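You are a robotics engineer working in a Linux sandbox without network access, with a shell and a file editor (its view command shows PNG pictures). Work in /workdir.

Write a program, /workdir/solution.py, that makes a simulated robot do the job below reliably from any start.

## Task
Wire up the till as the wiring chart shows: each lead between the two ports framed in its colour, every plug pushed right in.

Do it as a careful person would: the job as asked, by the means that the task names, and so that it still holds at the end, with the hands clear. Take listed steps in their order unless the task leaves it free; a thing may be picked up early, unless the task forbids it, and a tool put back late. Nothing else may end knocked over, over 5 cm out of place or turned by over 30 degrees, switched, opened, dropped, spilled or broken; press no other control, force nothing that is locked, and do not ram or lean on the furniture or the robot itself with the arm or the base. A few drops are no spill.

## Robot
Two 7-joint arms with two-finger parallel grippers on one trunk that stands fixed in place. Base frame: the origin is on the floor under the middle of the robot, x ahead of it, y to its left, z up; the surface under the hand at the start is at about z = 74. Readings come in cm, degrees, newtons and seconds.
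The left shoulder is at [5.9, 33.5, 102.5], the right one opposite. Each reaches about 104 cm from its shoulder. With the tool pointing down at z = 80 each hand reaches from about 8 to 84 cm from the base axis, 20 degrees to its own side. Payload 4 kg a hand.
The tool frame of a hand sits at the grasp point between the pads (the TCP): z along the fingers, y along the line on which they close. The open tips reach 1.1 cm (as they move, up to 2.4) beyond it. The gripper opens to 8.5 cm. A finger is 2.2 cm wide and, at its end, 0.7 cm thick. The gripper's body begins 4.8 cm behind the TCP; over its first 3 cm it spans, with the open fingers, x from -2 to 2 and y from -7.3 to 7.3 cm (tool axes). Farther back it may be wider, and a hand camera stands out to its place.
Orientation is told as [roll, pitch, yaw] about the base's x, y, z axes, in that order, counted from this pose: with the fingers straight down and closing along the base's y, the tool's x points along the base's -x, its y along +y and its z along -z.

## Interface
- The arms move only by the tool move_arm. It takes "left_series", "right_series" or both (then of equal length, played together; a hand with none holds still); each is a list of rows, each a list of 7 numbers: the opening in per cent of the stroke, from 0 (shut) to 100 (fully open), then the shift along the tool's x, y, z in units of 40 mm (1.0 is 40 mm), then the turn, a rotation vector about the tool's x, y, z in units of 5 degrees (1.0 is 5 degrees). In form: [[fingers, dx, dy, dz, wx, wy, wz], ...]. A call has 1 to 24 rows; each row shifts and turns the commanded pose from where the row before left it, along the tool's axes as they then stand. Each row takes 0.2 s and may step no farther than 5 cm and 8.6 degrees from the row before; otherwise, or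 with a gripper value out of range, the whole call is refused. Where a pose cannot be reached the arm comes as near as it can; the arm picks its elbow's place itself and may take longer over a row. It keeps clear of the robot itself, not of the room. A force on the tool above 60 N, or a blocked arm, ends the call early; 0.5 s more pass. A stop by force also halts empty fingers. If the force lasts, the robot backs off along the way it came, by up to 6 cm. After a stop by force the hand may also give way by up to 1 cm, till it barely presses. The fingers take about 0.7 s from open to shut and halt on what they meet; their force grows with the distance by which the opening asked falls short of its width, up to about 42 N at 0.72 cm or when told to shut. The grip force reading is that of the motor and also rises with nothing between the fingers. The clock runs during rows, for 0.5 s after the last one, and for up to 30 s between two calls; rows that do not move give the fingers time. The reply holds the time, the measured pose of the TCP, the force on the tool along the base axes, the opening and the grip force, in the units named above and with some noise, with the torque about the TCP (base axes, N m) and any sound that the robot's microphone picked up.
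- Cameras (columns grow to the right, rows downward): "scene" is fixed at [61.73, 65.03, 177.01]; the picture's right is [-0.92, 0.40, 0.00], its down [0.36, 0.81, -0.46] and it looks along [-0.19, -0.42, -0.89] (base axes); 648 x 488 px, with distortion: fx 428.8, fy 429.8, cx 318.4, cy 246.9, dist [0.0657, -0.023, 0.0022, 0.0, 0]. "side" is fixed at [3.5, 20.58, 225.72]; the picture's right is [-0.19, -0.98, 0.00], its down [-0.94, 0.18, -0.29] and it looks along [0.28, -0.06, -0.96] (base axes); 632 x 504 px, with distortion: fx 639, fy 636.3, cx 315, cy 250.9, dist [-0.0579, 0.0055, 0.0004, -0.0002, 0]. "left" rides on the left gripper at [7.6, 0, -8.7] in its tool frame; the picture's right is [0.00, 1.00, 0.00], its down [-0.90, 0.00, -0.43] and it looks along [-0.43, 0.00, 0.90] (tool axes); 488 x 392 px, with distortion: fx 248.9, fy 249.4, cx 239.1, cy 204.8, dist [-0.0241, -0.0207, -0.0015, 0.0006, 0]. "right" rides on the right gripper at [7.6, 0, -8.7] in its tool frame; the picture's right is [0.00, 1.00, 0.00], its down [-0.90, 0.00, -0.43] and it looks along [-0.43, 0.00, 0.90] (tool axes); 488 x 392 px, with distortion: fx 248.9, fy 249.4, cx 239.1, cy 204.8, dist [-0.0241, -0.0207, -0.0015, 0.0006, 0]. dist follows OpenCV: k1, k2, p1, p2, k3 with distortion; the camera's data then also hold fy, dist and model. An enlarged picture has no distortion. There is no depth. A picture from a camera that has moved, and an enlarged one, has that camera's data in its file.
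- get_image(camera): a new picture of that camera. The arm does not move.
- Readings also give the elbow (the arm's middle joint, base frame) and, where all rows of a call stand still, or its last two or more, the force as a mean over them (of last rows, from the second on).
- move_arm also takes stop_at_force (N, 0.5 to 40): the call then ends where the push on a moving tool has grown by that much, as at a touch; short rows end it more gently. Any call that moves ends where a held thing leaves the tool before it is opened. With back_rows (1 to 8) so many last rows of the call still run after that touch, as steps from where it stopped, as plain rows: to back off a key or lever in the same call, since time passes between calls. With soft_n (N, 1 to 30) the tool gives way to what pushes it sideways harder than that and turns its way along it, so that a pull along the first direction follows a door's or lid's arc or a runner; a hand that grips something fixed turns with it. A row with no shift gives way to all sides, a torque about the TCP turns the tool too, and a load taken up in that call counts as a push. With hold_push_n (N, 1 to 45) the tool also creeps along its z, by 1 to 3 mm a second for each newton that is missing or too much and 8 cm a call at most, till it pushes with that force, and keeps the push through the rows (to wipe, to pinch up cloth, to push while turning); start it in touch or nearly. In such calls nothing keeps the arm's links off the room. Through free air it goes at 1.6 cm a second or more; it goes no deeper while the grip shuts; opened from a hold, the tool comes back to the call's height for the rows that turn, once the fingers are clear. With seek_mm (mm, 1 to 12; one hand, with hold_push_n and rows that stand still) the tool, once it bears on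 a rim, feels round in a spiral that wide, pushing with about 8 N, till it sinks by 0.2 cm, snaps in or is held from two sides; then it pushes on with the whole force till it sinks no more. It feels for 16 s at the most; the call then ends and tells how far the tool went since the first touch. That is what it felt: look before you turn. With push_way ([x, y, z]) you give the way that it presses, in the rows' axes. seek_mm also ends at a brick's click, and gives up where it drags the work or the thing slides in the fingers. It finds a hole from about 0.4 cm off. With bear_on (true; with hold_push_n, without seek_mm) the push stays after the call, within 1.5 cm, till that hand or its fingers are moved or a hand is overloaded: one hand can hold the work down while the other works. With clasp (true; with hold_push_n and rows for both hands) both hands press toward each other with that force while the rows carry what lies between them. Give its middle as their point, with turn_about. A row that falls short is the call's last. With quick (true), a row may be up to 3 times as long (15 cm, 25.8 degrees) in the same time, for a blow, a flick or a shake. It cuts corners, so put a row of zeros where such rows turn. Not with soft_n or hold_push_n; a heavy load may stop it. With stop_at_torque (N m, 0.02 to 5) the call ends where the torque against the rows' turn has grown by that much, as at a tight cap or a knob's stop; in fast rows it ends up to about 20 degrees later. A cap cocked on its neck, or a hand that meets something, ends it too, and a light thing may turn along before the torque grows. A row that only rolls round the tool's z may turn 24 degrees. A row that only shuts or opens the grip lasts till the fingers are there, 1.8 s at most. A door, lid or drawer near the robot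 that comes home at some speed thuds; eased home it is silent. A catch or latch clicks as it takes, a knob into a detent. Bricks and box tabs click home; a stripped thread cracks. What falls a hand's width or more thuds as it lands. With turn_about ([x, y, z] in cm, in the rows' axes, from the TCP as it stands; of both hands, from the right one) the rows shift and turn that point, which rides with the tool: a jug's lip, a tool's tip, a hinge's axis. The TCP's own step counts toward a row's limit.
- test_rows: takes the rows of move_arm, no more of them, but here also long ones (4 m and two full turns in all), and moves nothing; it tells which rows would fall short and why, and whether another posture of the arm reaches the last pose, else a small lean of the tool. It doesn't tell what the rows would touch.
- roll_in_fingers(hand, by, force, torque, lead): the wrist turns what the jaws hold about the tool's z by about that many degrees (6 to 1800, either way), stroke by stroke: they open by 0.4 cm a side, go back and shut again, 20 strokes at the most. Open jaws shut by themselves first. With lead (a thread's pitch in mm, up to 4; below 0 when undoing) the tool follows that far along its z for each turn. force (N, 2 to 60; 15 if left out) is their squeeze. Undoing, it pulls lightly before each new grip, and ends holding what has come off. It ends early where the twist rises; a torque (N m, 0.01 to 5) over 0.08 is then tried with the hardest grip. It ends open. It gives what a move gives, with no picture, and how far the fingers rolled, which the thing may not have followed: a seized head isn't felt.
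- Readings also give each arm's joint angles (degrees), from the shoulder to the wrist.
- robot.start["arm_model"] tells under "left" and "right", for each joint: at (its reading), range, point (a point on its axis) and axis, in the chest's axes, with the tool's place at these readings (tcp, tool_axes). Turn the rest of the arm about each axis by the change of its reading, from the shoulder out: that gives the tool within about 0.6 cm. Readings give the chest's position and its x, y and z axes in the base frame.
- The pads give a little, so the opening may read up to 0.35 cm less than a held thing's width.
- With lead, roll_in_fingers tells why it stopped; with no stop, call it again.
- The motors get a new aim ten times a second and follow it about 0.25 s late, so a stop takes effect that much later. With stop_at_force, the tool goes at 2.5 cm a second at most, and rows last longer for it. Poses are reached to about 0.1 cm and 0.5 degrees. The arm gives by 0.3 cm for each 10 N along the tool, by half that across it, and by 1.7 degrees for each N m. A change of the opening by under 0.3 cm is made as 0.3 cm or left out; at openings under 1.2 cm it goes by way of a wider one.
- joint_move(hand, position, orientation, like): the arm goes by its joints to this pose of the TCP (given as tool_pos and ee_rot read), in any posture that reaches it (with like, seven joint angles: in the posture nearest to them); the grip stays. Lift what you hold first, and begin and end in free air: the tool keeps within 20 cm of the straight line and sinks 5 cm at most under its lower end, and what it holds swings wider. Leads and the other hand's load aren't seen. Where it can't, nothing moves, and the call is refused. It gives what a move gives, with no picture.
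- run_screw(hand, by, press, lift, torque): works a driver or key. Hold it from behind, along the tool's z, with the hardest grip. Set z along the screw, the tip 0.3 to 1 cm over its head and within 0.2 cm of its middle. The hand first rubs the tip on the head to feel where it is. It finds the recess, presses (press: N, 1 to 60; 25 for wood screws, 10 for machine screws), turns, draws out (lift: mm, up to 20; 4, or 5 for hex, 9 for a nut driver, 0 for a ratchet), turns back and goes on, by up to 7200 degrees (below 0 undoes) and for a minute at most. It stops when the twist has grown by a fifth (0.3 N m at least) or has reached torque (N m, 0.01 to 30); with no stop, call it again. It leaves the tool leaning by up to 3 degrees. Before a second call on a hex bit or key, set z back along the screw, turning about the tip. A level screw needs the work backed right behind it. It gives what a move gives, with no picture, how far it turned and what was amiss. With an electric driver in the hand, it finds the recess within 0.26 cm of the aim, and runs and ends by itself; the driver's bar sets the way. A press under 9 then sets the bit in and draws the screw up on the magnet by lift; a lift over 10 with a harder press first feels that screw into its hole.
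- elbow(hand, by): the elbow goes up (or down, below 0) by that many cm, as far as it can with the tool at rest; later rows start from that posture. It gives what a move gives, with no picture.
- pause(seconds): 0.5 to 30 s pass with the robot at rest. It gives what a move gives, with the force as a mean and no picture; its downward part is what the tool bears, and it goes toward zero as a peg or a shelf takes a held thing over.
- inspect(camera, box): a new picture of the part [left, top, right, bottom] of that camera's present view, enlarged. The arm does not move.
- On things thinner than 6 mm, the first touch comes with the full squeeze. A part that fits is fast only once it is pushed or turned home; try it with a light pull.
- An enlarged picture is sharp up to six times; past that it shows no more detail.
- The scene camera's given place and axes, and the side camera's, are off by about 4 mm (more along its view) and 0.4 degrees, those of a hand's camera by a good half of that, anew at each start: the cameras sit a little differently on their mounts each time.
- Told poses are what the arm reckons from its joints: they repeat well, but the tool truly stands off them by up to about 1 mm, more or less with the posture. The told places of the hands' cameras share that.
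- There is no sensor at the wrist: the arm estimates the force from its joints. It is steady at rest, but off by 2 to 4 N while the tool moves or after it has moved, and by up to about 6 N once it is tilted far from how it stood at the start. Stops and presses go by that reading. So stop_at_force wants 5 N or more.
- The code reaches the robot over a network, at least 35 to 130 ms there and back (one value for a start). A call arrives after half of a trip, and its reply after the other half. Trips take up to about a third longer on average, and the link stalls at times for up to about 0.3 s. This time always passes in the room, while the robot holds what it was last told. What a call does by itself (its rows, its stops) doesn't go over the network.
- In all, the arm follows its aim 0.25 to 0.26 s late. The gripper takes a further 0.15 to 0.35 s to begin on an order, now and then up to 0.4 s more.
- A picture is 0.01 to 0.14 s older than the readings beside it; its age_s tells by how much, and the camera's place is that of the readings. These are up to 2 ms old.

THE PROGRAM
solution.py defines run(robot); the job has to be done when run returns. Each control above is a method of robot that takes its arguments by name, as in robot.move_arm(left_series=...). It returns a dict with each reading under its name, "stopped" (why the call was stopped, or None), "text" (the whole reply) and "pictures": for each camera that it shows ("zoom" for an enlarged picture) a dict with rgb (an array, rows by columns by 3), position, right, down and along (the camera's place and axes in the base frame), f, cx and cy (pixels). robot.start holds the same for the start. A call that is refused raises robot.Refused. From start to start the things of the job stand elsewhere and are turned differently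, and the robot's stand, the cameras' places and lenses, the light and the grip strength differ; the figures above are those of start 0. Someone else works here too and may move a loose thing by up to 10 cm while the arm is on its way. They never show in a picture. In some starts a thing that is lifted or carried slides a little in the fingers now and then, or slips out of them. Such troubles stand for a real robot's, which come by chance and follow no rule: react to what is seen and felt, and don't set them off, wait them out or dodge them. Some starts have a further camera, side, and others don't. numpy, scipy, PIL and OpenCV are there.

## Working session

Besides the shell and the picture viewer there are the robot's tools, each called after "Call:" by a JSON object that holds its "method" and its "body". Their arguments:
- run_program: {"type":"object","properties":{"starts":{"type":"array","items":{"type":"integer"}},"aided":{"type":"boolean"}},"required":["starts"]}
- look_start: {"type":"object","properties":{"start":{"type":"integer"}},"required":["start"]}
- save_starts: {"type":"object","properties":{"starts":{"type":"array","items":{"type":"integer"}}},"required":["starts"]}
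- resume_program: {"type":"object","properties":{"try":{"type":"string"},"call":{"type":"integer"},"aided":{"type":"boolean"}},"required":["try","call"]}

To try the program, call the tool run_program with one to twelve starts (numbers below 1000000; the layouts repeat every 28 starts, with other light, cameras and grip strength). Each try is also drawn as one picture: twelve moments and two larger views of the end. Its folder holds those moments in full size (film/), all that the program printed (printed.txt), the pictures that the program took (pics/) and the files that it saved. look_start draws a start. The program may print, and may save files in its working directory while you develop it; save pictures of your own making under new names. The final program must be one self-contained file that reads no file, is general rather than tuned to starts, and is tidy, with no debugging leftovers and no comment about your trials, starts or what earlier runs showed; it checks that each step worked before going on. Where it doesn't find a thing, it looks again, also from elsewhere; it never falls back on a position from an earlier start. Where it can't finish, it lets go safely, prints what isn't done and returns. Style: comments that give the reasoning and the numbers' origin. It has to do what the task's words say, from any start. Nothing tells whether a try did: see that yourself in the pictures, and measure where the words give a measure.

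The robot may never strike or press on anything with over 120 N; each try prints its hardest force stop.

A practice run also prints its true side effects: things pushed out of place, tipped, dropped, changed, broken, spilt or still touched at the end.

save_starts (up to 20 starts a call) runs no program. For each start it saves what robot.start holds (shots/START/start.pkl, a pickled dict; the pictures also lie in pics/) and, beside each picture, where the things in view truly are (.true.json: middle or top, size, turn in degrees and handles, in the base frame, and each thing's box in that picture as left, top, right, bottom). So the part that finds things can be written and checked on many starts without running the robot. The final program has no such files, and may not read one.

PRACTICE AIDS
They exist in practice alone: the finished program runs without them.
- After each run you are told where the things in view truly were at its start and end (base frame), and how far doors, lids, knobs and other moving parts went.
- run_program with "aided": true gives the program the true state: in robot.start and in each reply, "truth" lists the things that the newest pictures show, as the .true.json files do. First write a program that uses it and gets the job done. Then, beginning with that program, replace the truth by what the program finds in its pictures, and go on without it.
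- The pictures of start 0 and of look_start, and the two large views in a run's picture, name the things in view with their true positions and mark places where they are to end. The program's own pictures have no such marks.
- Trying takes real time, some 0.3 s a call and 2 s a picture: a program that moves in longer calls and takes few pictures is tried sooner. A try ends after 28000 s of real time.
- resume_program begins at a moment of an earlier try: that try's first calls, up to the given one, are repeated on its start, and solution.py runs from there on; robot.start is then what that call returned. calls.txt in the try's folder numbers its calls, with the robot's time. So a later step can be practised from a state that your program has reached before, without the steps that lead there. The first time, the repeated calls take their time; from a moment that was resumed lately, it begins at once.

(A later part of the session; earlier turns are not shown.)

```bash
cd /workdir && sh build.sh && python undef.py | tail -1 && wc -l src/*.py solution.py && cat build.sh
```

```text
1973 solution.py
unused globals []
   667 src/a_vision.py
   194 src/b_hand.py
   334 src/c_bench.py
   691 src/d_job.py
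    87 src/z_dev.py
  1973 solution.py
  3946 total
cd /workdir; cat src/a_vision.py src/b_hand.py src/c_bench.py src/d_job.py src/z_dev.py > solution.py; python -m py_compile solution.py; wc -l solution.py
```

```bash
cd /workdir && cat src/a_vision.py
```

```text
"""Wire up the till: five leads, ten plugs, each into a port framed in its colour.

Lengths are in cm, angles in degrees and forces in N; places are in the base frame.
"""
from contextlib import suppress
from dataclasses import dataclass
from itertools import product

import cv2
import numpy as np
from scipy import ndimage
from scipy.spatial.transform import Rotation

# ---------------------------------------------------------------- the things


@dataclass(frozen=True)
class Kind:
    """A lead's plug and the socket that takes it."""
    width: float    # of the plug's body, as it lies
    height: float
    tip: float      # length of the metal part
    socket: tuple   # half width and half height of the grey line round the socket
    round: bool


# Sizes of the parts, measured in enlarged pictures.
KINDS = {
    'white': Kind(1.3, 1.3, 1.0, (0.355, 0.355), True),
    'red': Kind(1.2, 1.2, 1.4, (0.255, 0.255), True),
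    'green': Kind(1.8, 1.1, 0.9, (0.69, 0.315), False),
    'blue': Kind(1.7, 1.4, 1.3, (0.68, 0.49), False),
    'yellow': Kind(1.8, 1.1, 0.9, (0.69, 0.315), False),
}
BODY = 3.2          # length of every plug's body
ROUNDING = 0.2      # radius of its edges
SLEEVE = 1.0        # length of the cone between body and cord
FRAME = (1.4, 1.1)  # half width and half height of a port's frame, to the middle of the line
PORT_HEIGHT = 4.0   # of every socket's middle over the table
PORT_PITCH = 5.5    # between the till's ports
UP = np.array([0.0, 0.0, 1.0])


def turned(roll, pitch, yaw):
    return Rotation.from_euler('xyz', [roll, pitch, yaw], degrees=True).as_matrix()


def heading(yaw):
    return np.array([np.cos(np.radians(yaw)), np.sin(np.radians(yaw)), 0.0])


def wrapped(angle):
    return (angle + 180.0) % 360.0 - 180.0


def yaw_of(way):
    return np.degrees(np.arctan2(way[1], way[0]))


def backed(pose, by, up=0.0):
    """The pose drawn back along its own heading, and raised."""
    return pose + np.r_[up * UP - by * heading(pose[5]), 0, 0, 0]


def placed(pose, points):
    """Points of a thing in the base frame; a pose is [x, y, z, roll, pitch, yaw]."""
    return np.asarray(points) @ turned(*pose[3:]).T + pose[:3]


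# ---------------------------------------------------------------- pictures


class View:
    """A picture with its camera. `shift` corrects the camera's told place."""

    def __init__(self, picture, shift=0.0):
        self.rgb = np.asarray(picture['rgb'], np.float32)
        self.origin = np.asarray(picture['position'], float) + shift
        self.axes = np.array([picture['right'], picture['down'], picture['along']], float)
        self.focal = np.array([picture['f'], picture.get('fy', picture['f'])], float)
        self.centre = np.array([picture['cx'], picture['cy']], float)
        self.dist = picture.get('dist')

    def project(self, points):
        """Pixels of points; those behind the camera or far aside get -1000."""
        local = (np.asarray(points) - self.origin) @ self.axes.T
        depth = np.maximum(local[..., 2], 1e-3)
        x, y = local[..., 0] / depth, local[..., 1] / depth
        r2 = x * x + y * y
        if self.dist is not None:
            k1, k2, p1, p2 = self.dist[:4]
            gain = 1 + k1 * r2 + k2 * r2 * r2
            x, y = (x * gain + 2 * p1 * x * y + p2 * (r2 + 2 * x * x),
                    y * gain + 2 * p2 * x * y + p1 * (r2 + 2 * y * y))
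        pixels = np.stack([x, y], -1) * self.focal + self.centre
        # The lens model folds back on itself well outside the picture's corners.
        return np.where((r2 < 2.5)[..., None], pixels, -1000.0)

    def scale(self, points):
        """Pixels to the cm at these points."""
        return self.focal[0] / ((np.asarray(points) - self.origin) @ self.axes[2])

    def shows(self, pixels, margin=1):
        rows, columns = self.rgb.shape[:2]
        u, v = pixels[..., 0], pixels[..., 1]
        return (u >= margin) & (u < columns - 1 - margin) & (v >= margin) & (v < rows - 1 - margin)


def read(image, pixels):
    """The image's values at fractional pixels, 0 outside it."""
    return ndimage.map_coordinates(image, [pixels[..., 1], pixels[..., 0]], order=1)


def fit(view, pose, slack, outline, locate, reaches):
    """Move a thing's pose till its outline lies on what the picture shows.

    outline(pose) gives points of the thing, the way across the line at each (in the picture)
    and how far out from the point the line lies. locate(pixels, ways, scales, reach) tells by
    how many pixels the line is really off, or nan. `slack` tells how far each of the pose's six
    numbers is likely to be off; 0 holds it. Returns the pose and, for each point, whether it
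    was found within 0.04 cm of its place.
    """
    prior, slack = np.array(pose, float), np.asarray(slack, float)
    pose, free = prior.copy(), np.flatnonzero(slack)
    for reach in reaches:
        points, ways, radii = outline(pose)
        scales = view.scale(placed(pose, points))
        pixels = view.project(placed(pose, points)) + ways * (radii * scales)[:, None]
        offsets = locate(pixels, ways, scales, reach)
        found = np.isfinite(offsets) & view.shows(pixels, 2)
        seen = (pixels * ways).sum(1) + np.where(found, offsets, 0.0)

        def misses(trial):
            there = placed(trial, points)
            return (seen - (view.project(there) * ways).sum(1)) / scales - radii * view.scale(there) / scales

        for step in range(8):
            miss = misses(pose)
            slope = np.stack([(miss - misses(pose + 1e-3 * np.eye(6)[i])) / 1e-3 for i in free], 1)
            # Cauchy weights, narrowed step by step, so that stray edges lose their say.
            width = max(0.02, reach * 0.6 ** step)
            weight = found / (1 + (miss / width) ** 2) / 0.04 ** 2
            pull = slack[free] ** -2.0
            pose[free] += np.linalg.solve(slope.T @ (slope * weight[:, None]) + np.diag(pull),
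                                          slope.T @ (weight * miss) + pull * (prior - pose)[free])
    return pose, found & (np.abs(misses(pose)) < 0.04)


def across(view, pose, points, tangents):
    """Unit vectors in the picture, square to the lines through these points."""
    run = view.project(placed(pose, points + 0.01 * tangents)) - view.project(placed(pose, points))
    return run[:, ::-1] * [1, -1] / (np.linalg.norm(run, axis=1, keepdims=True) + 1e-9)


def peaks(response, least):
    """A `locate` for fit(): the middle of the strongest response(pixels, ways, scales) in reach."""
    def locate(pixels, ways, scales, reach):
        ticks = np.arange(-reach - 0.15, reach + 0.151, 0.01)
        steps = ticks * scales[:, None]
        profile = response(pixels[:, None] + steps[..., None] * ways[:, None], ways[:, None], scales[:, None])
        best = np.where(np.abs(ticks) <= reach, profile, -np.inf).argmax(1)[:, None]
        top = np.take_along_axis(profile, best, 1)
        over = profile - top / 2
        dips = np.cumsum(over <= 0, 1)
        hump = np.maximum(over, 0) * (dips == np.take_along_axis(dips, best, 1)) + 1e-12
        return np.where(top[:, 0] > least, (hump * steps).sum(1) / hump.sum(1), np.nan)
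    return locate


def falling(image):
    """Response to an edge where the image falls, going outward."""
    smooth = cv2.GaussianBlur(image, (0, 0), 1.0)
    return lambda pixels, ways, scales: read(smooth, pixels - ways) - read(smooth, pixels + ways)


def ridge(image, scale):
    """Response to a light line up to 0.2 cm wide: how far it stands over both its sides."""
    smooth = cv2.GaussianBlur(image, (0, 0), max(0.5, 0.045 * scale))

    def response(pixels, ways, scales):
        aside = ways * np.maximum(0.17 * scales, 2.0)[..., None]
        left, middle, right = (read(smooth, pixels + k * aside) for k in (-1, 0, 1))
        return middle - np.maximum(left, right)
    return response


# ---------------------------------------------------------------- colours


def table_colour(view, table):
    """The table's colour in this picture: most of what lies short of the devices is table."""
    x, y = np.meshgrid(np.arange(-4.0, 14.0, 0.5), np.arange(-20.0, 20.0, 0.5))
    pixels = view.project(np.stack([x + view.origin[0], y + view.origin[1], 0 * x + table], -1))
    u, v = pixels[view.shows(pixels)].astype(int).T
    colours = view.rgb[v, u]
    return np.median(colours[colours[:, 1] > 0.6 * np.percentile(colours[:, 1], 80)], axis=0)


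def tints(rgb, white):
    """Red and blue over green, as logarithms, against a reference colour.

    Taking them against the table's colour cancels the camera's colour cast and exposure.
    The 8 keeps the grain of dark pixels from passing for colour.
    """
    logs = np.log((rgb + 8.0) / (white + 8.0))
    return logs[..., 0] - logs[..., 1], logs[..., 2] - logs[..., 1]


def lead_colours(view, white):
    """For each lead, an image that is about 1 where a pixel has its colour and 0 elsewhere.

    Tints of the leads against the table (red, blue): white -0.08, 0.17; red 0.84, 0.13;
    green -0.91, -0.27; blue -0.48, 0.71; yellow 0.08, -1.0.
    """
    rgb = cv2.GaussianBlur(view.rgb, (0, 0), 0.8)
    # The lamp's sheen tints the table a third as much as the white lead, so each pixel is set
    # against the bare table around it; `white` stands in where there is none.
    bare = ((np.hypot(*tints(rgb, white)) < 0.11) & ((rgb / white).max(-1) > 0.55)).astype(np.float32)[..., None]
    white = (cv2.blur(rgb * bare, (61, 61)) + 0.02 * white) / (cv2.blur(bare, (61, 61))[..., None] + 0.02)
    red, blue = tints(rgb, white)
    light = (rgb / white).max(-1)
    scores = {
        'white': np.minimum((blue - 0.3 * red) / 0.19, (light - 0.45) / 0.4),
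        'red': red / 0.84,
        'green': (-red - 1.2 * np.maximum(blue, 0)) / 0.9,
        'blue': np.minimum(-red / 0.4, blue / 0.75),
        'yellow': -blue - 0.5 * np.maximum(-red, 0),
    }
    coloured = np.max([scores[c] for c in scores if c != 'white'], axis=0)
    scores['white'] = np.minimum(scores['white'], 2.0 - 4.0 * ndimage.maximum_filter(coloured, 3))
    return {colour: np.clip(score, 0, 1).astype(np.float32) for colour, score in scores.items()}


class Sight:
    """A hand's picture, sorted into the leads' colours."""

    def __init__(self, view, white):
        self.view, self.masks = view, lead_colours(view, white)

    def sees(self, points):
        """Whether points are in the picture and above the finger tips, which begin 4 degrees under its axis."""
        local = (points - self.view.origin) @ self.view.axes.T
        return self.view.shows(self.view.project(points), 3) & (local[..., 1] < 0.07 * local[..., 2])

    def amount(self, colours, points):
        """How strongly any of these colours shows at each point."""
        pixels = self.view.project(points)
        return np.max([read(self.masks[colour], pixels) for colour in colours], axis=0)


class Overview:
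    """Several sights, read as one."""

    def __init__(self, sights):
        self.sights = sights

    def sees(self, points):
        return np.any([sight.sees(points) for sight in self.sights], axis=0)

    def amount(self, colours, points):
        """As a Sight's, each point taken from the nearest camera that sees it."""
        ranges = np.array([np.where(sight.sees(points), np.linalg.norm(points - sight.view.origin, axis=-1), np.inf)
                           for sight in self.sights])
        amounts = np.array([sight.amount(colours, points) for sight in self.sights]) * np.isfinite(ranges)
        return np.take_along_axis(amounts, ranges.argmin(0)[None], 0)[0]


def other_than(colour):
    """The other leads' colours. A blue lead's blurred rim looks white, so there white is left out."""
    return [other for other in KINDS if other != colour and (colour, other) != ('blue', 'white')]


# ---------------------------------------------------------------- ports
# A port's pose: its middle on the device's face, with x pointing into the device.


def rectangle(half_width, half_height, count):
    """Points and tangents on the four sides, `count` to a side, corners left out."""
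    t = np.linspace(-0.75, 0.75, count)
    zero, one = 0 * t, 0 * t + 1
    points = [np.stack([zero, t * half_width, s * one * half_height], 1) for s in (1, -1)]
    points += [np.stack([zero, s * one * half_width, t * half_height], 1) for s in (1, -1)]
    return np.concatenate(points), np.repeat([[0.0, 1.0, 0.0], [0.0, 0.0, 1.0]], 2 * count, axis=0)


def socket_line(kind):
    if not kind.round:
        return rectangle(*kind.socket, 8)
    angle = np.linspace(0, 2 * np.pi, 32, endpoint=False)
    cos, sin = np.cos(angle), np.sin(angle)
    return kind.socket[0] * np.stack([0 * cos, cos, sin], 1), np.stack([0 * cos, -sin, cos], 1)


def edge_on(view, pose):
    """Whether a face is seen within 12 degrees of edge on, where any one line can pass for a frame."""
    line = pose[:3] - view.origin
    return line @ heading(pose[5]) < 0.2 * np.linalg.norm(line)


def line_match(view, response, pose, lines, shifts):
    """How well each point of the lines lies on a light line, for each shift of the pose."""
    points, tangents = lines
    there = placed(pose, points)
    ways = across(view, pose, points, tangents)
    return np.maximum(response(view.project(there + shifts[:, None]), ways, view.scale(there)), 0)


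def frame_colour(view, pose, white):
    """The colour of a frame, from what its line adds to the face around it."""
    def mean(grow):
        pixels = view.project(placed(pose, rectangle(FRAME[0] + grow, FRAME[1] + grow, 8)[0]))
        return np.median([read(view.rgb[..., c], pixels) for c in range(3)], axis=1)
    added = np.maximum(mean(0.0) - 0.7 * mean(-0.35), 0) / white
    typical = {'white': (1, 1.1, 1.3), 'red': (1, 0.15, 0.1), 'green': (0.2, 1, 0.45),
               'blue': (0.05, 0.3, 1), 'yellow': (1, 0.85, 0)}
    return max(typical, key=lambda c: added @ typical[c] / np.linalg.norm(typical[c]))


def find_frames(view, table, white, x_range, y_range):
    """Rough poses and scores of the port frames in a region, the clearest first.

    All ports are at one height, so a frame is tried at each place on that level, at several
    turns. Its score is that of its weakest side, which lettering and keys can't fake.
    """
    value = view.rgb.max(-1) / white.max()
    x, y = np.meshgrid(np.arange(*x_range, 0.15), np.arange(*y_range, 0.1), indexing='ij')
    places = np.stack([x, y, 0 * x + table + PORT_HEIGHT], -1)
    pixels = view.project(places)
    # A frame stands on a dark face, and the lightest pixel near its middle is on its line.
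    dark = read(cv2.blur(value, (9, 9)), pixels) < 0.55
    best, turn = np.zeros(x.shape), np.zeros(x.shape)
    for strip in np.array_split(np.arange(x.shape[1]), max(1, x.shape[1] // 60)):
        where = np.zeros(x.shape, bool)
        where[:, strip] = (dark & view.shows(pixels, 5))[:, strip]
        if not where.any():
            continue
        middle = places[where].mean(0)
        response = ridge(value, view.scale(middle))
< truncated lines 339-388 >
... say, so whatever shift puts their outline on the picture is
    the camera's. Their inner faces and tips stand dark against the table.
    """
    t = np.linspace(0, 1, 10)[:, None]
    points, tangents = [], []
    for side in (1, -1):
        y = side * gap / 2
        for start, end in (([TIP_FLAT, y + side * 0.55, TIP_AT_CHECK], [TIP_FLAT, y + side * 0.15, TIP_AT_CHECK]),
                           ([0.5, y, TIP_AT_CHECK], [-0.4, y, TIP_AT_CHECK]),
                           ([-PAD, y, TIP_AT_CHECK - 0.8], [-PAD, y, TIP_AT_CHECK - 2.2])):
            points.append(start + t * np.subtract(end, start))
            tangents.append(0 * t + side * np.subtract(start, end))
    points, tangents = np.concatenate(points), np.concatenate(tangents)
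    ways = across(view, tool, points, tangents)
    darkness = -np.log(view.rgb[..., 0] + 40)
    edge = falling(darkness)
    # The mount is off by a few mm, which is many pixels here: try a grid first.
    grid = np.mgrid[-0.7:0.71:0.05, -0.7:0.71:0.05, -0.6:0.61:0.15].reshape(3, -1).T @ view.axes
    pixels = view.project(placed(tool, points) + grid[:, None])
    contrast = read(darkness, pixels - 4 * ways) - read(darkness, pixels + 4 * ways)
    start = tool + np.r_[grid[np.clip(contrast, 0, 0.25).mean(1).argmax()], 0, 0, 0]
    pose, seen = fit(view, start, (1, 1, 1, 0, 0, 0), lambda p: (points, ways, np.zeros(len(points))),
                     peaks(edge, 0.04), (0.15, 0.08))
    if seen.reshape(6, -1).mean(1).min() < 0.3 or seen.mean() < 0.6:
        return None
    return (tool - pose)[:3] @ turned(*tool[3:])


# ---------------------------------------------------------------- plugs
# A plug's pose: the middle of its body's front, with x along the tip.


def flat(along, aside):
    """A grid of points in a plug's middle plane."""
    return np.array([[x, y, 0.0] for x in along for y in aside])


def find_plugs(sight, colour, table, places):
    """Rough poses and scores of the plugs lying at any of these places, the clearest first.

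    A plug is a block of its colour with none of it on either side, and a cord at one end only.
    """
    view, kind, mask = sight.view, KINDS[colour], sight.masks[colour]
    places = np.c_[places, np.full(len(places), table + kind.height / 2)]
    thick = cv2.GaussianBlur(mask, (0, 0), 0.25 * view.focal[0] / (view.origin[2] - table))
    places = places[(read(thick, view.project(places)) > 0.5) & sight.sees(places)]
    if not len(places):
        return []
    length = np.linspace(-1.3, 1.3, 6)
    parts = (flat(length, (-0.33 * kind.width, 0, 0.33 * kind.width)),
             flat(length, (-kind.width / 2 - 0.55, kind.width / 2 + 0.55)),
             flat((-2.1, -2.5, -2.9, -3.3), (0,)),
             flat((2.3, 2.8, 3.3), (0,)))
    yaws = np.arange(-180, 180, 6.0)
    scores = []
    for yaw in yaws:
        body, flanks, cord, ahead = (read(mask, view.project(places[:, None] + part @ turned(0, 0, yaw).T)).mean(1)
                                     for part in parts)
        scores.append((body - 0.6 * flanks + 0.25 * (cord - ahead)) * (body > 0.55))
    best, turn = np.max(scores, 0), yaws[np.argmax(scores, 0)]
    found = []
    while best.max() > 0.6:
        i = best.argmax()
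        axes = turned(0, 0, turn[i])
        # Metal tips and the rims of blue things are tinted like the white lead, but darker.
        body, flanks = (read(view.rgb[..., 0], view.project(places[i] + part @ axes.T)) for part in parts[:2])
        if colour != 'white' or np.percentile(body, 70) > 0.85 * np.median(flanks):
            # Where other things lie about the plug, only following the cord tells its front from its rear.
            ways = [backed(np.r_[places[i], 0, 0, wrapped(turn[i] + flip)], -BODY / 2) for flip in (0, 180)]
            cords = [sight.amount([colour], trace_cord(sight, colour, way, table, 5.0)).sum() for way in ways]
            found.append((ways[int(cords[1] > cords[0] + 1.0)], best[i]))
        apart = np.abs((places - places[i]) @ axes)
        best[(apart[:, 0] < 4.0) & (apart[:, 1] < kind.width * 0.9)] = 0
    return found


def plug_corners(kind):
    """Centres of the eight balls whose hull is the plug's body."""
    y, z = kind.width / 2 - ROUNDING, kind.height / 2 - ROUNDING
    return np.array([[x, sy * y, sz * z] for x in (-ROUNDING, ROUNDING - BODY) for sy in (1, -1) for sz in (1, -1)])


def plug_outline(view, pose, kind):
    """Points along the silhouette of a plug's body and sleeve, as fit() wants them."""
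    corners = plug_corners(kind)
    pixels = view.project(placed(pose, corners))
    ring = cv2.convexHull(pixels.astype(np.float32), returnPoints=False).ravel()
    points, tangents = [], []
    for a, b in zip(corners[ring], corners[np.roll(ring, -1)]):
        count = max(2, int(np.linalg.norm(b - a) / 0.12))
        points.append(a + np.linspace(0, 1, count)[:, None] * (b - a))
        tangents.append(np.tile(b - a, (count, 1)))
    points, tangents = np.concatenate(points), np.concatenate(tangents)
    # The sleeve covers the middle of the rear edge.
    keep = (points[:, 0] > 0.3 - BODY) | (np.abs(points[:, 1]) > 0.45)
    points, tangents = points[keep], tangents[keep]
    ways = across(view, pose, points, tangents)
    ways *= np.sign(((view.project(placed(pose, points)) - pixels.mean(0)) * ways).sum(1))[:, None]
    # The sleeve narrows from 0.8 to 0.55 cm, and its end is a step down to the cord.
    back = np.linspace(0.6, 0.9, 4)
    axis = np.tile(flat(-BODY - back * SLEEVE, (0,)), (2, 1))
    sides = across(view, pose, axis, np.repeat([[1.0, 0, 0], [-1.0, 0, 0]], len(back), axis=0))
    return (np.concatenate([points, axis]), np.concatenate([ways, sides]),
            np.concatenate([np.full(len(points), ROUNDING), np.tile(0.4 - 0.125 * back, 2)]))


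def fit_plug(sight, colour, pose, slack, reaches=(0.4, 0.2, 0.1)):
    """A plug's exact pose from its silhouette, and the share of the silhouette that fits."""
    pose, seen = fit(sight.view, pose, slack, lambda p: plug_outline(sight.view, p, KINDS[colour]),
                     peaks(falling(sight.masks[colour]), 0.08), reaches)
    return pose, seen.mean()


def front_edge(sight, colour, pose):
    """How far ahead of this pose a held plug's top really ends, within 0.7 cm.

    It is where the colour first fades, going forward; the frame beyond has the same colour.
    The search begins clear of the pads, whose shadow hides a white plug's colour.
    """
    kind, along = KINDS[colour], np.arange(-0.9, 0.7, 0.04)
    lanes = flat(along, (-0.3 * kind.width, 0.3 * kind.width)) + kind.height / 2 * UP
    profile = sight.amount([colour], placed(pose, lanes)).reshape(-1, 2).mean(1)
    top = profile[along < -0.3].argmax()
    faded = along[top:][profile[top:] < 0.6 * profile[top]]
    return faded[0] if len(faded) and profile[top] > 0.4 else 0.0


def dipped(pose, kind, by):
    """A held plug's pose after its tip has dipped by an angle. A load at its sleeve turns it about its front edge."""
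    edge = [-ROUNDING, 0, kind.height / 2 - ROUNDING]
    angles = pose[3:] + [0, by, 0]
    return np.r_[placed(pose, edge) - turned(*angles) @ edge, angles]


def held_dip(sight, colour, pose):
    """By how many degrees a held plug dips against this pose, or 0 where the picture doesn't tell.

    With the front edge in its place, the dip shows in where the sleeve ends: going forward, the
    lead's width there steps up by 0.13 cm and then grows by a quarter of the way.
    """
    along = np.arange(-5.4, -3.1, 0.02)
    rows = sight.amount([colour], placed(pose, flat(along, np.arange(-0.56, 0.57, 0.02)))).reshape(len(along), -1)
    widths = 0.02 * np.clip(rows / (0.3 * rows.max(1, keepdims=True) + 0.05) - 0.5, 0, 1).sum(1)
    span = np.arange(-0.24, 0.11, 0.02)
    step = 0.13 * np.clip(span / 0.1 + 0.5, 0, 1) + 0.25 * np.maximum(span, 0)
    windows = np.lib.stride_tricks.sliding_window_view(widths, len(span))
    misses = (windows - step).std(1) + 0.5 * np.maximum(np.abs(windows[:, 0] - CORD) - 0.07, 0)
    end = sight.view.project(placed(pose, [along[misses.argmin()] - span[0], 0, 0]))
    dips = np.arange(-30, 31)
    ends = [sight.view.project(placed(dipped(pose, KINDS[colour], dip), [-BODY - SLEEVE, 0, -0.07])) for dip in dips]
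    dip = np.interp(end[1], np.array(ends)[:, 1], dips)
    note('dip', dip, misses.min() * 100)
    return dip if misses.min() < 0.035 and abs(dip) < 30 else 0.0


def standing_plugs(sight, colour, white, port, reach):
    """Rough poses of the plugs that stand out from a dark face within reach of a port's pose."""
    places = backed(port, BODY / 2)[:2] + np.mgrid[-reach:reach:0.12, -reach:reach:0.12].reshape(2, -1).T
    face = flat((0.6, 0.9, 1.2), (-0.8, -0.4, 0.4, 0.8))
    return [pose for pose, _ in find_plugs(sight, colour, port[2] - KINDS[colour].height / 2, places)
            if abs(pose[5]) < 120
            and np.median(read(sight.view.rgb[..., 0], sight.view.project(placed(pose, face)))) < 0.5 * white[0]]


# ---------------------------------------------------------------- cords

CORD = 0.4          # its thickness
CORD_LENGTH = 48.0  # from sleeve to sleeve
CORD_STEP = 0.5     # between the points of a traced cord


def trace_cord(sight, colour, plug, table, most=CORD_LENGTH):
    """Points along the cord from a plug's sleeve on, as far as it shows.

    Many guesses creep along at once. Each gains on the lead's colour, holds its own under
    another cord and loses on bare table and in bends.
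    """
    bends = np.radians([-16, -9, -4, 0, 4, 9, 16])
    starts = placed(plug, flat([-BODY - SLEEVE], (-0.3, 0, 0.3)))
    paths, angles, scores = starts[:, None], np.full(3, np.radians(plug[5] + 180)), np.zeros(3)
    best, best_score = paths[1], 0.0
    for length in np.arange(CORD_STEP, most, CORD_STEP):
        angle = (angles[:, None] + bends).ravel()
        parent = np.repeat(np.arange(len(paths)), len(bends))
        points = paths[parent, -1] + CORD_STEP * np.stack([np.cos(angle), np.sin(angle), 0 * angle], 1)
        # From a seated plug the cord sinks to the table within 12 cm.
        points[:, 2] = table + CORD / 2 + (plug[2] - table - CORD / 2) * np.cos(np.pi / 2 * min(length / 12, 1)) ** 2
        shown = np.maximum(sight.amount([colour], points) - 0.2, 0.15 * sight.amount(other_than(colour), points) - 0.2)
        score = scores[parent] + np.where(sight.sees(points), shown, -0.2) - np.tile(2 * bends ** 2, len(paths))
        order = np.argsort(-score)
        cells = np.round(np.c_[points[order, :2] / 0.15, angle[order] / 0.1])
        keep = order[np.sort(np.unique(cells, axis=0, return_index=True)[1])][:120]
        paths, angles, scores = np.concatenate([paths[parent[keep]], points[keep, None]], 1), angle[keep], score[keep]
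        if scores[0] > best_score:
            best, best_score = paths[0], scores[0]
        elif scores[0] < best_score - 2.5:
            break
    return best


def lying_over(sight, colour, plug, cord):
    """For each lead that lies across a plug's sleeve or traced cord, the lengths along the cord at which it does.

    The upper cord's colour runs unbroken over the whole width of the lower one.
    """
    sleeve = np.arange(0, SLEEVE, CORD_STEP)
    line = np.r_[placed(plug, flat(-BODY - sleeve, (0,))), cord]
    steps = np.arange(0, len(line) - 1, 0.2)
    points = np.stack([np.interp(steps, np.arange(len(line)), column) for column in line.T], 1)
    aside = np.cross(UP, np.gradient(points, axis=0)) / (0.2 * CORD_STEP)
    lanes = points + np.array([-0.2, -0.1, 0, 0.1, 0.2])[:, None, None] * aside
    own = sight.amount([colour], lanes)
    over = {other: (sight.amount([other], lanes) - own).min(0) for other in other_than(colour)}
    return {other: CORD_STEP * steps[lead > 0.15] - SLEEVE for other, lead in over.items() if (lead > 0.15).any()}


def find_cord(sight, colour, pose):
    """The straight piece of cord nearest to a pose on it, or None."""
    piece = flat(np.linspace(-1.5, 1.5, 13), (-0.17, 0, 0.17))
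    aside = np.arange(-2.5, 2.5, 0.04)
    shifts = flat([0], aside) @ turned(*pose[3:]).T
    yaws = pose[5] + np.arange(-30, 31, 3)
    scores = np.array([sight.amount([colour], placed(np.r_[pose[:5], yaw], piece) + shifts[:, None]).mean(1)
                       for yaw in yaws])
    scores = ndimage.gaussian_filter(scores, (1, 2)) - 0.05 * np.abs(aside)
    i, j = np.unravel_index(scores.argmax(), scores.shape)
    return np.r_[pose[:3] + shifts[j], 0, 0, yaws[i]] if scores[i, j] > 0.35 else None


def turning(cord):
    """By how much a traced cord turns to the left in all."""
    run = np.diff(cord, axis=0)
    return np.degrees(np.diff(np.unwrap(np.arctan2(run[:, 1], run[:, 0]))).sum())


# ---------------------------------------------------------------- room for the fingers

# Shares of the fingers' room; a cord right across it takes up 0.15.
FREE = 0.005
CROWDED = 0.015


def finger_room(back, width):
    """Points in the room that open fingers need, `back` behind a pose on a lead of this width.

    That is a strip on each side, as high as a cord may hang, and what lies between the strips.
    """
    along = -back + np.arange(-1.3, 1.31, 0.1)
    aside = width / 2 + np.arange(0.1, 1.31, 0.1)
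    strips = [flat(along, np.r_[aside, -aside]) + height * UP for height in (-0.2, 1.0, 2.2)]
    return np.concatenate(strips + [flat(along, np.arange(-0.5, 0.51, 0.1) * width) + 0.4 * UP])


def wedge_room(back, aside):
    """Points in the room that shut fingers need to come down to the top of a plug, or beside it."""
    column = flat(-back + np.arange(-1.2, 1.21, 0.1), aside + np.arange(-0.9, 0.91, 0.1))
    return np.concatenate([column + height * UP for height in (0.9, 1.8, 2.7)])


def crowding(sight, colours, pose, room):
    """The share of a room that leads of these colours take up."""
    return np.mean(sight.amount(colours, placed(pose, room)) > 0.5) if colours else 0.0


def close_crowding(sight, colour, pose, room, width):
    """The same for all leads. Seen from close behind, a lead's own colour well to its side is a loop of its cord."""
    outer = room[np.abs(room[:, 1]) > width / 2 + 0.45]
    own = crowding(sight, [colour], pose, outer) * len(outer) / len(room) if len(outer) else 0.0
    return crowding(sight, other_than(colour), pose, room) + own


def covered(sight, colour, pose, back):
    """The share of a held plug's top, between the pads, that another lead hides."""
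    kind = KINDS[colour]
    along = np.arange(max(-back - 1.0, 0.3 - BODY), 1.0 - back, 0.1)
    points = placed(pose, flat(along, np.linspace(-0.35, 0.35, 9) * kind.width) + kind.height / 2 * UP)
    # Sheen can pass for white, so a white cord counts only where the plug's own colour is gone.
    coloured = sight.amount([other for other in other_than(colour) if other != 'white'], points) > 0.5
    white = (sight.amount(['white'], points) > 0.4) & (sight.amount([colour], points) < 0.25)
    return np.mean(coloured | white)
```

```bash
cd /workdir && sed -n 335,392p src/a_vision.py && cat src/b_hand.py
```

```text
        if not where.any():
            continue
        middle = places[where].mean(0)
        response = ridge(value, view.scale(middle))
        for yaw in range(-40, 41, 8):
            if edge_on(view, np.r_[middle, 0, 0, yaw]):
                continue
            match = line_match(view, response, np.r_[middle, 0, 0, yaw], rectangle(*FRAME, 4), places[where] - middle)
            score = np.sqrt(match).reshape(-1, 4, 4).mean(2).min(1)
            turn[where] = np.where(score > best[where], yaw, turn[where])
            best[where] = np.maximum(score, best[where])
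    # Frames are 3 cm wide, so two of them are never nearer than that.
    tops = (best == ndimage.maximum_filter(best, (41, 55))) & (best > 0.08)
    order = np.argsort(-best[tops])
    return [(np.r_[place, 0, 0, yaw], score) for place, yaw, score
            in zip(places[tops][order], turn[tops][order], best[tops][order])]


def fit_port(view, pose, kind, slack, part=1.0, search=(0.6, 0.5)):
    """A port's exact pose from an enlarged picture, and the share of its lines that was seen.

    `part` below 1 uses the socket and only the middle of the frame's top and bottom, which is
    what shows between the fingers. Without a kind, the frame alone is used.
    """
    points, tangents = rectangle(*FRAME, 12)
    if part < 1:
        points, tangents = points[:24] * [1, part, 1], tangents[:24]
    if kind:
        points, tangents = (np.concatenate(pair) for pair in zip((points, tangents), socket_line(kind)))
    value = view.rgb.max(-1)
    value = value / (np.median(read(value, view.project(placed(pose, points)))) + 30)
    response = ridge(value, view.scale(pose[:3]))
    depth, side = np.meshgrid(np.arange(-search[0], search[0], 0.06), np.arange(-search[1], search[1], 0.04))
    shifts = np.stack([depth.ravel(), side.ravel(), 0 * side.ravel()], 1) @ turned(*pose[3:]).T
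    match = np.sqrt(line_match(view, response, pose, (points, tangents), shifts)).mean(1)
    start = pose + np.r_[shifts[match.argmax()], 0, 0, 0]

    pose, seen = fit(view, start, slack, lambda p: (points, across(view, p, points, tangents), np.zeros(len(points))),
                     peaks(response, 0.04), (0.25, 0.12, 0.08))
    return pose, 0.0 if edge_on(view, pose) else seen.mean()


# ---------------------------------------------------------------- fingers

CHECK_OPENING = 50  # per cent, at which the fingers serve as a target for the camera
PAD = 1.1           # half a finger's width
TIP_FLAT = 0.88     # half the width of its end, between the rounded corners
TIP_AT_CHECK = 2.33 # of the finger tips beyond the TCP at that opening


def camera_error(view, tool, gap):
    """How far a hand's camera sits from its told place, in the tool's axes, or None.

    The fingers are where the joints say, so whatever shift puts their outline on the picture is
    the camera's. Their inner faces and tips stand dark against the table.
    """
    t = np.linspace(0, 1, 10)[:, None]
    points, tangents = [], []


# ---------------------------------------------------------------- the hands

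FINGERS_DOWN = np.diag([-1.0, 1.0, -1.0])
STROKE = 8.55  # cm at an opening of 100 per cent
# Elbow up, wrist clear of its limits: the posture in which the whole table top is in reach.
HOME_JOINTS = [-10, 20, -10, 80, 5, 85, 150]


class Trouble(Exception):
    """A step didn't work; the caller looks again and tries anew."""


@dataclass
class Tool:
    """A pose of the TCP."""
    place: np.ndarray
    axes: np.ndarray

    @classmethod
    def at(cls, place, pitch, yaw):
        """Fingers down, leaning forward by -pitch, the hand's front facing along yaw."""
        return cls(np.array(place, float), turned(0, pitch, yaw) @ FINGERS_DOWN)

    def shifted(self, by):
        return Tool(self.place + by, self.axes)

    def at_height(self, z):
        return self.shifted((z - self.place[2]) * UP)

    def pose(self):
        return np.r_[self.place, Rotation.from_matrix(self.axes).as_euler('xyz', degrees=True)]

    def turn_to(self, other):
        """Rotation vector in degrees, in this tool's axes."""
        return Rotation.from_matrix(self.axes.T @ other.axes).as_rotvec(degrees=True)

    def row_to(self, other, opening):
        shift = (other.place - self.place) @ self.axes
        return [float(v) for v in (opening, *(shift / 4.0), *(self.turn_to(other) / 5.0))]


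def hand_outline(gap):
    """Points on the hand's outer edges in the tool's axes, measured in one hand's picture of the other."""
    y = gap / 2
    profile = np.array([[1.1, y + 0.7, 2.4], [1.1, y + 1.3, 1.8], [1.3, y + 1.3, -1.4], [1.4, y + 2.9, -2.0],
                        [1.9, 6.7, -6.8], [3.6, 3.7, -10.0], [3.6, 3.7, -20.0]])
    edge = np.concatenate([np.linspace(a, b, 5) for a, b in zip(profile, profile[1:])])
    fittings = np.array([[-5.2, 1.8, -8.2], [-5.2, 1.8, -11.7], [8.8, 1.5, -8.2], [9.8, 1.5, -10.2]])
    half = np.r_[edge, edge * [-1, 1, 1], fittings]
    return np.r_[half, half * [1, -1, 1]]


class Hand:
    """One arm with its gripper and camera."""

    def __init__(self, robot, name):
        self.robot, self.name = robot, name
        self.side = 1 if name == 'left' else -1
        self.opening = 100.0
        self.take(robot.start)
        # Rows add to the commanded pose, which under load isn't the measured one, so it is kept here.
        self.aim = self.tool
        self.lens = robot.start['pictures'][name]
        first = View(self.lens)
        self.mount = (first.origin - self.tool.place) @ self.tool.axes
        self.mount_axes = first.axes @ self.tool.axes
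        self.mount_error = np.zeros(3)
        # The statement's figure, till the ports have given the height as this camera sees it.
        self.table = 74.0
        self.white = table_colour(first, self.table)

    def take(self, reply):
        self.tool = Tool(np.array(reply[self.name + '_tool_pos'], float),
                         turned(*reply[self.name + '_ee_rot']) @ FINGERS_DOWN)
        self.force = np.array(reply[self.name + '_force'], float)
        self.gap = reply[self.name + '_finger_gap']
        self.heard = ' '.join(line for line in reply['text'].splitlines() if line.startswith('heard'))
        self.stopped = reply['stopped']
        self.slipped = 'left the tool' in str(self.stopped)

    def send(self, rows, **options):
        self.take(self.robot.move_arm(**{self.name + '_series': rows}, **options))

    def move(self, *targets, step=4.0, rest=0, loaded=False, **options):
        """Go through the targets in straight lines, `step` cm to a row, and `rest` rows more.

        Raises Trouble where the arm is stopped or, unless it is `loaded`, falls short.
        """
        rows, here = [], self.aim
        for target in targets:
            start, turn = here, here.turn_to(target)
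            count = int(np.ceil(max(np.linalg.norm(target.place - start.place) / step,
                                    np.linalg.norm(turn) / min(8.0, 3.0 * step), 1e-3)))
            for share in np.arange(1, count + 1) / count:
                there = Tool(start.place + share * (target.place - start.place),
                             start.axes @ Rotation.from_rotvec(share * turn, degrees=True).as_matrix())
                rows.append(here.row_to(there, self.opening))
                here = there
        rows += [here.row_to(here, self.opening)] * rest
        for first in range(0, len(rows), 24):
            self.send(rows[first:first + 24], **options)
            if self.stopped:
                self.aim = self.tool
                raise Trouble(f'the {self.name} arm stopped: {self.stopped}')
        self.aim = here
        if not loaded and (np.linalg.norm(self.tool.place - here.place) > 1.0
                           or np.linalg.norm(self.tool.turn_to(here)) > 3.0):
            self.aim = self.tool
            raise Trouble(f'the {self.name} arm fell short')

    def feel(self, *targets):
        """Move, but stop where something resists.

        The reading jumps by up to 4 N as the arm moves, so a stop at 6 N counts only if the
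        next one follows within 3 cm.
        """
        for target in targets:
            stops = []
            while True:
                try:
                    self.move(target, step=2.0, stop_at_force=6.0)
                    break
                except Trouble:
                    if self.slipped or not self.stopped or any(
                            np.linalg.norm(self.tool.place - stop) < 3.0 for stop in stops):
                        raise
                    stops.append(self.tool.place)

    def ease(self):
        """Take the load off the arm."""
        with suppress(Trouble):
            self.move(self.tool, step=0.5, rest=1, loaded=True)

    def settle(self, target, within):
        """Make up for the joints' friction, which leaves the tool up to 0.1 cm off its aim."""
        for _ in range(4):
            miss, turn = target.place - self.tool.place, self.tool.turn_to(target)
            if np.linalg.norm(miss) < within and np.linalg.norm(turn) < 0.5:
                break
            axes = self.aim.axes @ Rotation.from_rotvec(0.7 * turn, degrees=True).as_matrix()
            self.move(Tool(self.aim.place + 0.7 * miss, axes), rest=1)

    def open_to(self, gap):
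        self.opening = float(np.clip(100 * gap / STROKE, 0, 100))
        self.send([self.aim.row_to(self.aim, self.opening)])

    def reaches(self, *targets):
        """Whether straight moves through the targets, from where the tool is, stay in reach."""
        poses = (self.aim,) + targets
        rows = [a.row_to(b, self.opening) for a, b in zip(poses, poses[1:])]
        try:
            return 'fall short' not in self.robot.test_rows(**{self.name + '_series': rows})['text']
        except self.robot.Refused:
            return False

    def swing(self, target, like):
        """Go by the joints, into the posture nearest to `like`; False if the robot won't."""
        angles = Rotation.from_matrix(target.axes @ FINGERS_DOWN).as_euler('xyz', degrees=True)
        try:
            self.take(self.robot.joint_move(hand=self.name, position=target.place.tolist(),
                                            orientation=angles.tolist(), like=list(like)))
        except self.robot.Refused:
            return False
        self.aim = self.tool
        return not self.stopped

    def view(self, picture):
        """A View of this hand's picture, which also tells where the tool stood."""
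        told = View(picture)
        axes = Rotation.from_matrix(told.axes.T @ self.mount_axes).as_matrix()
        view = View(picture, axes @ self.mount_error)
        view.tool = Tool(told.origin - axes @ self.mount, axes)
        return view

    def look(self):
        return self.view(self.robot.get_image(camera=self.name)['pictures'][self.name])

    def pixel_of(self, point):
        right, down, along = self.mount_axes @ self.tool.axes.T
        origin = self.tool.place + self.tool.axes @ (self.mount + self.mount_error)
        return View(dict(self.lens, position=origin, right=right, down=down, along=along)).project(point)

    def zoom(self, point, times):
        """An enlarged picture round a point, or as nearly so as the camera's view allows."""
        size = np.array(self.lens['rgb'].shape[1::-1])
        half = size / (2 * times)
        middle = np.clip(self.pixel_of(point), half, size - half)
        box = [int(v) for v in (*(middle - half), *(middle + half))]
        return self.view(self.robot.inspect(camera=self.name, box=box)['pictures']['zoom'])

    def sight(self, point, times):
        return Sight(self.zoom(point, times), self.white)
```

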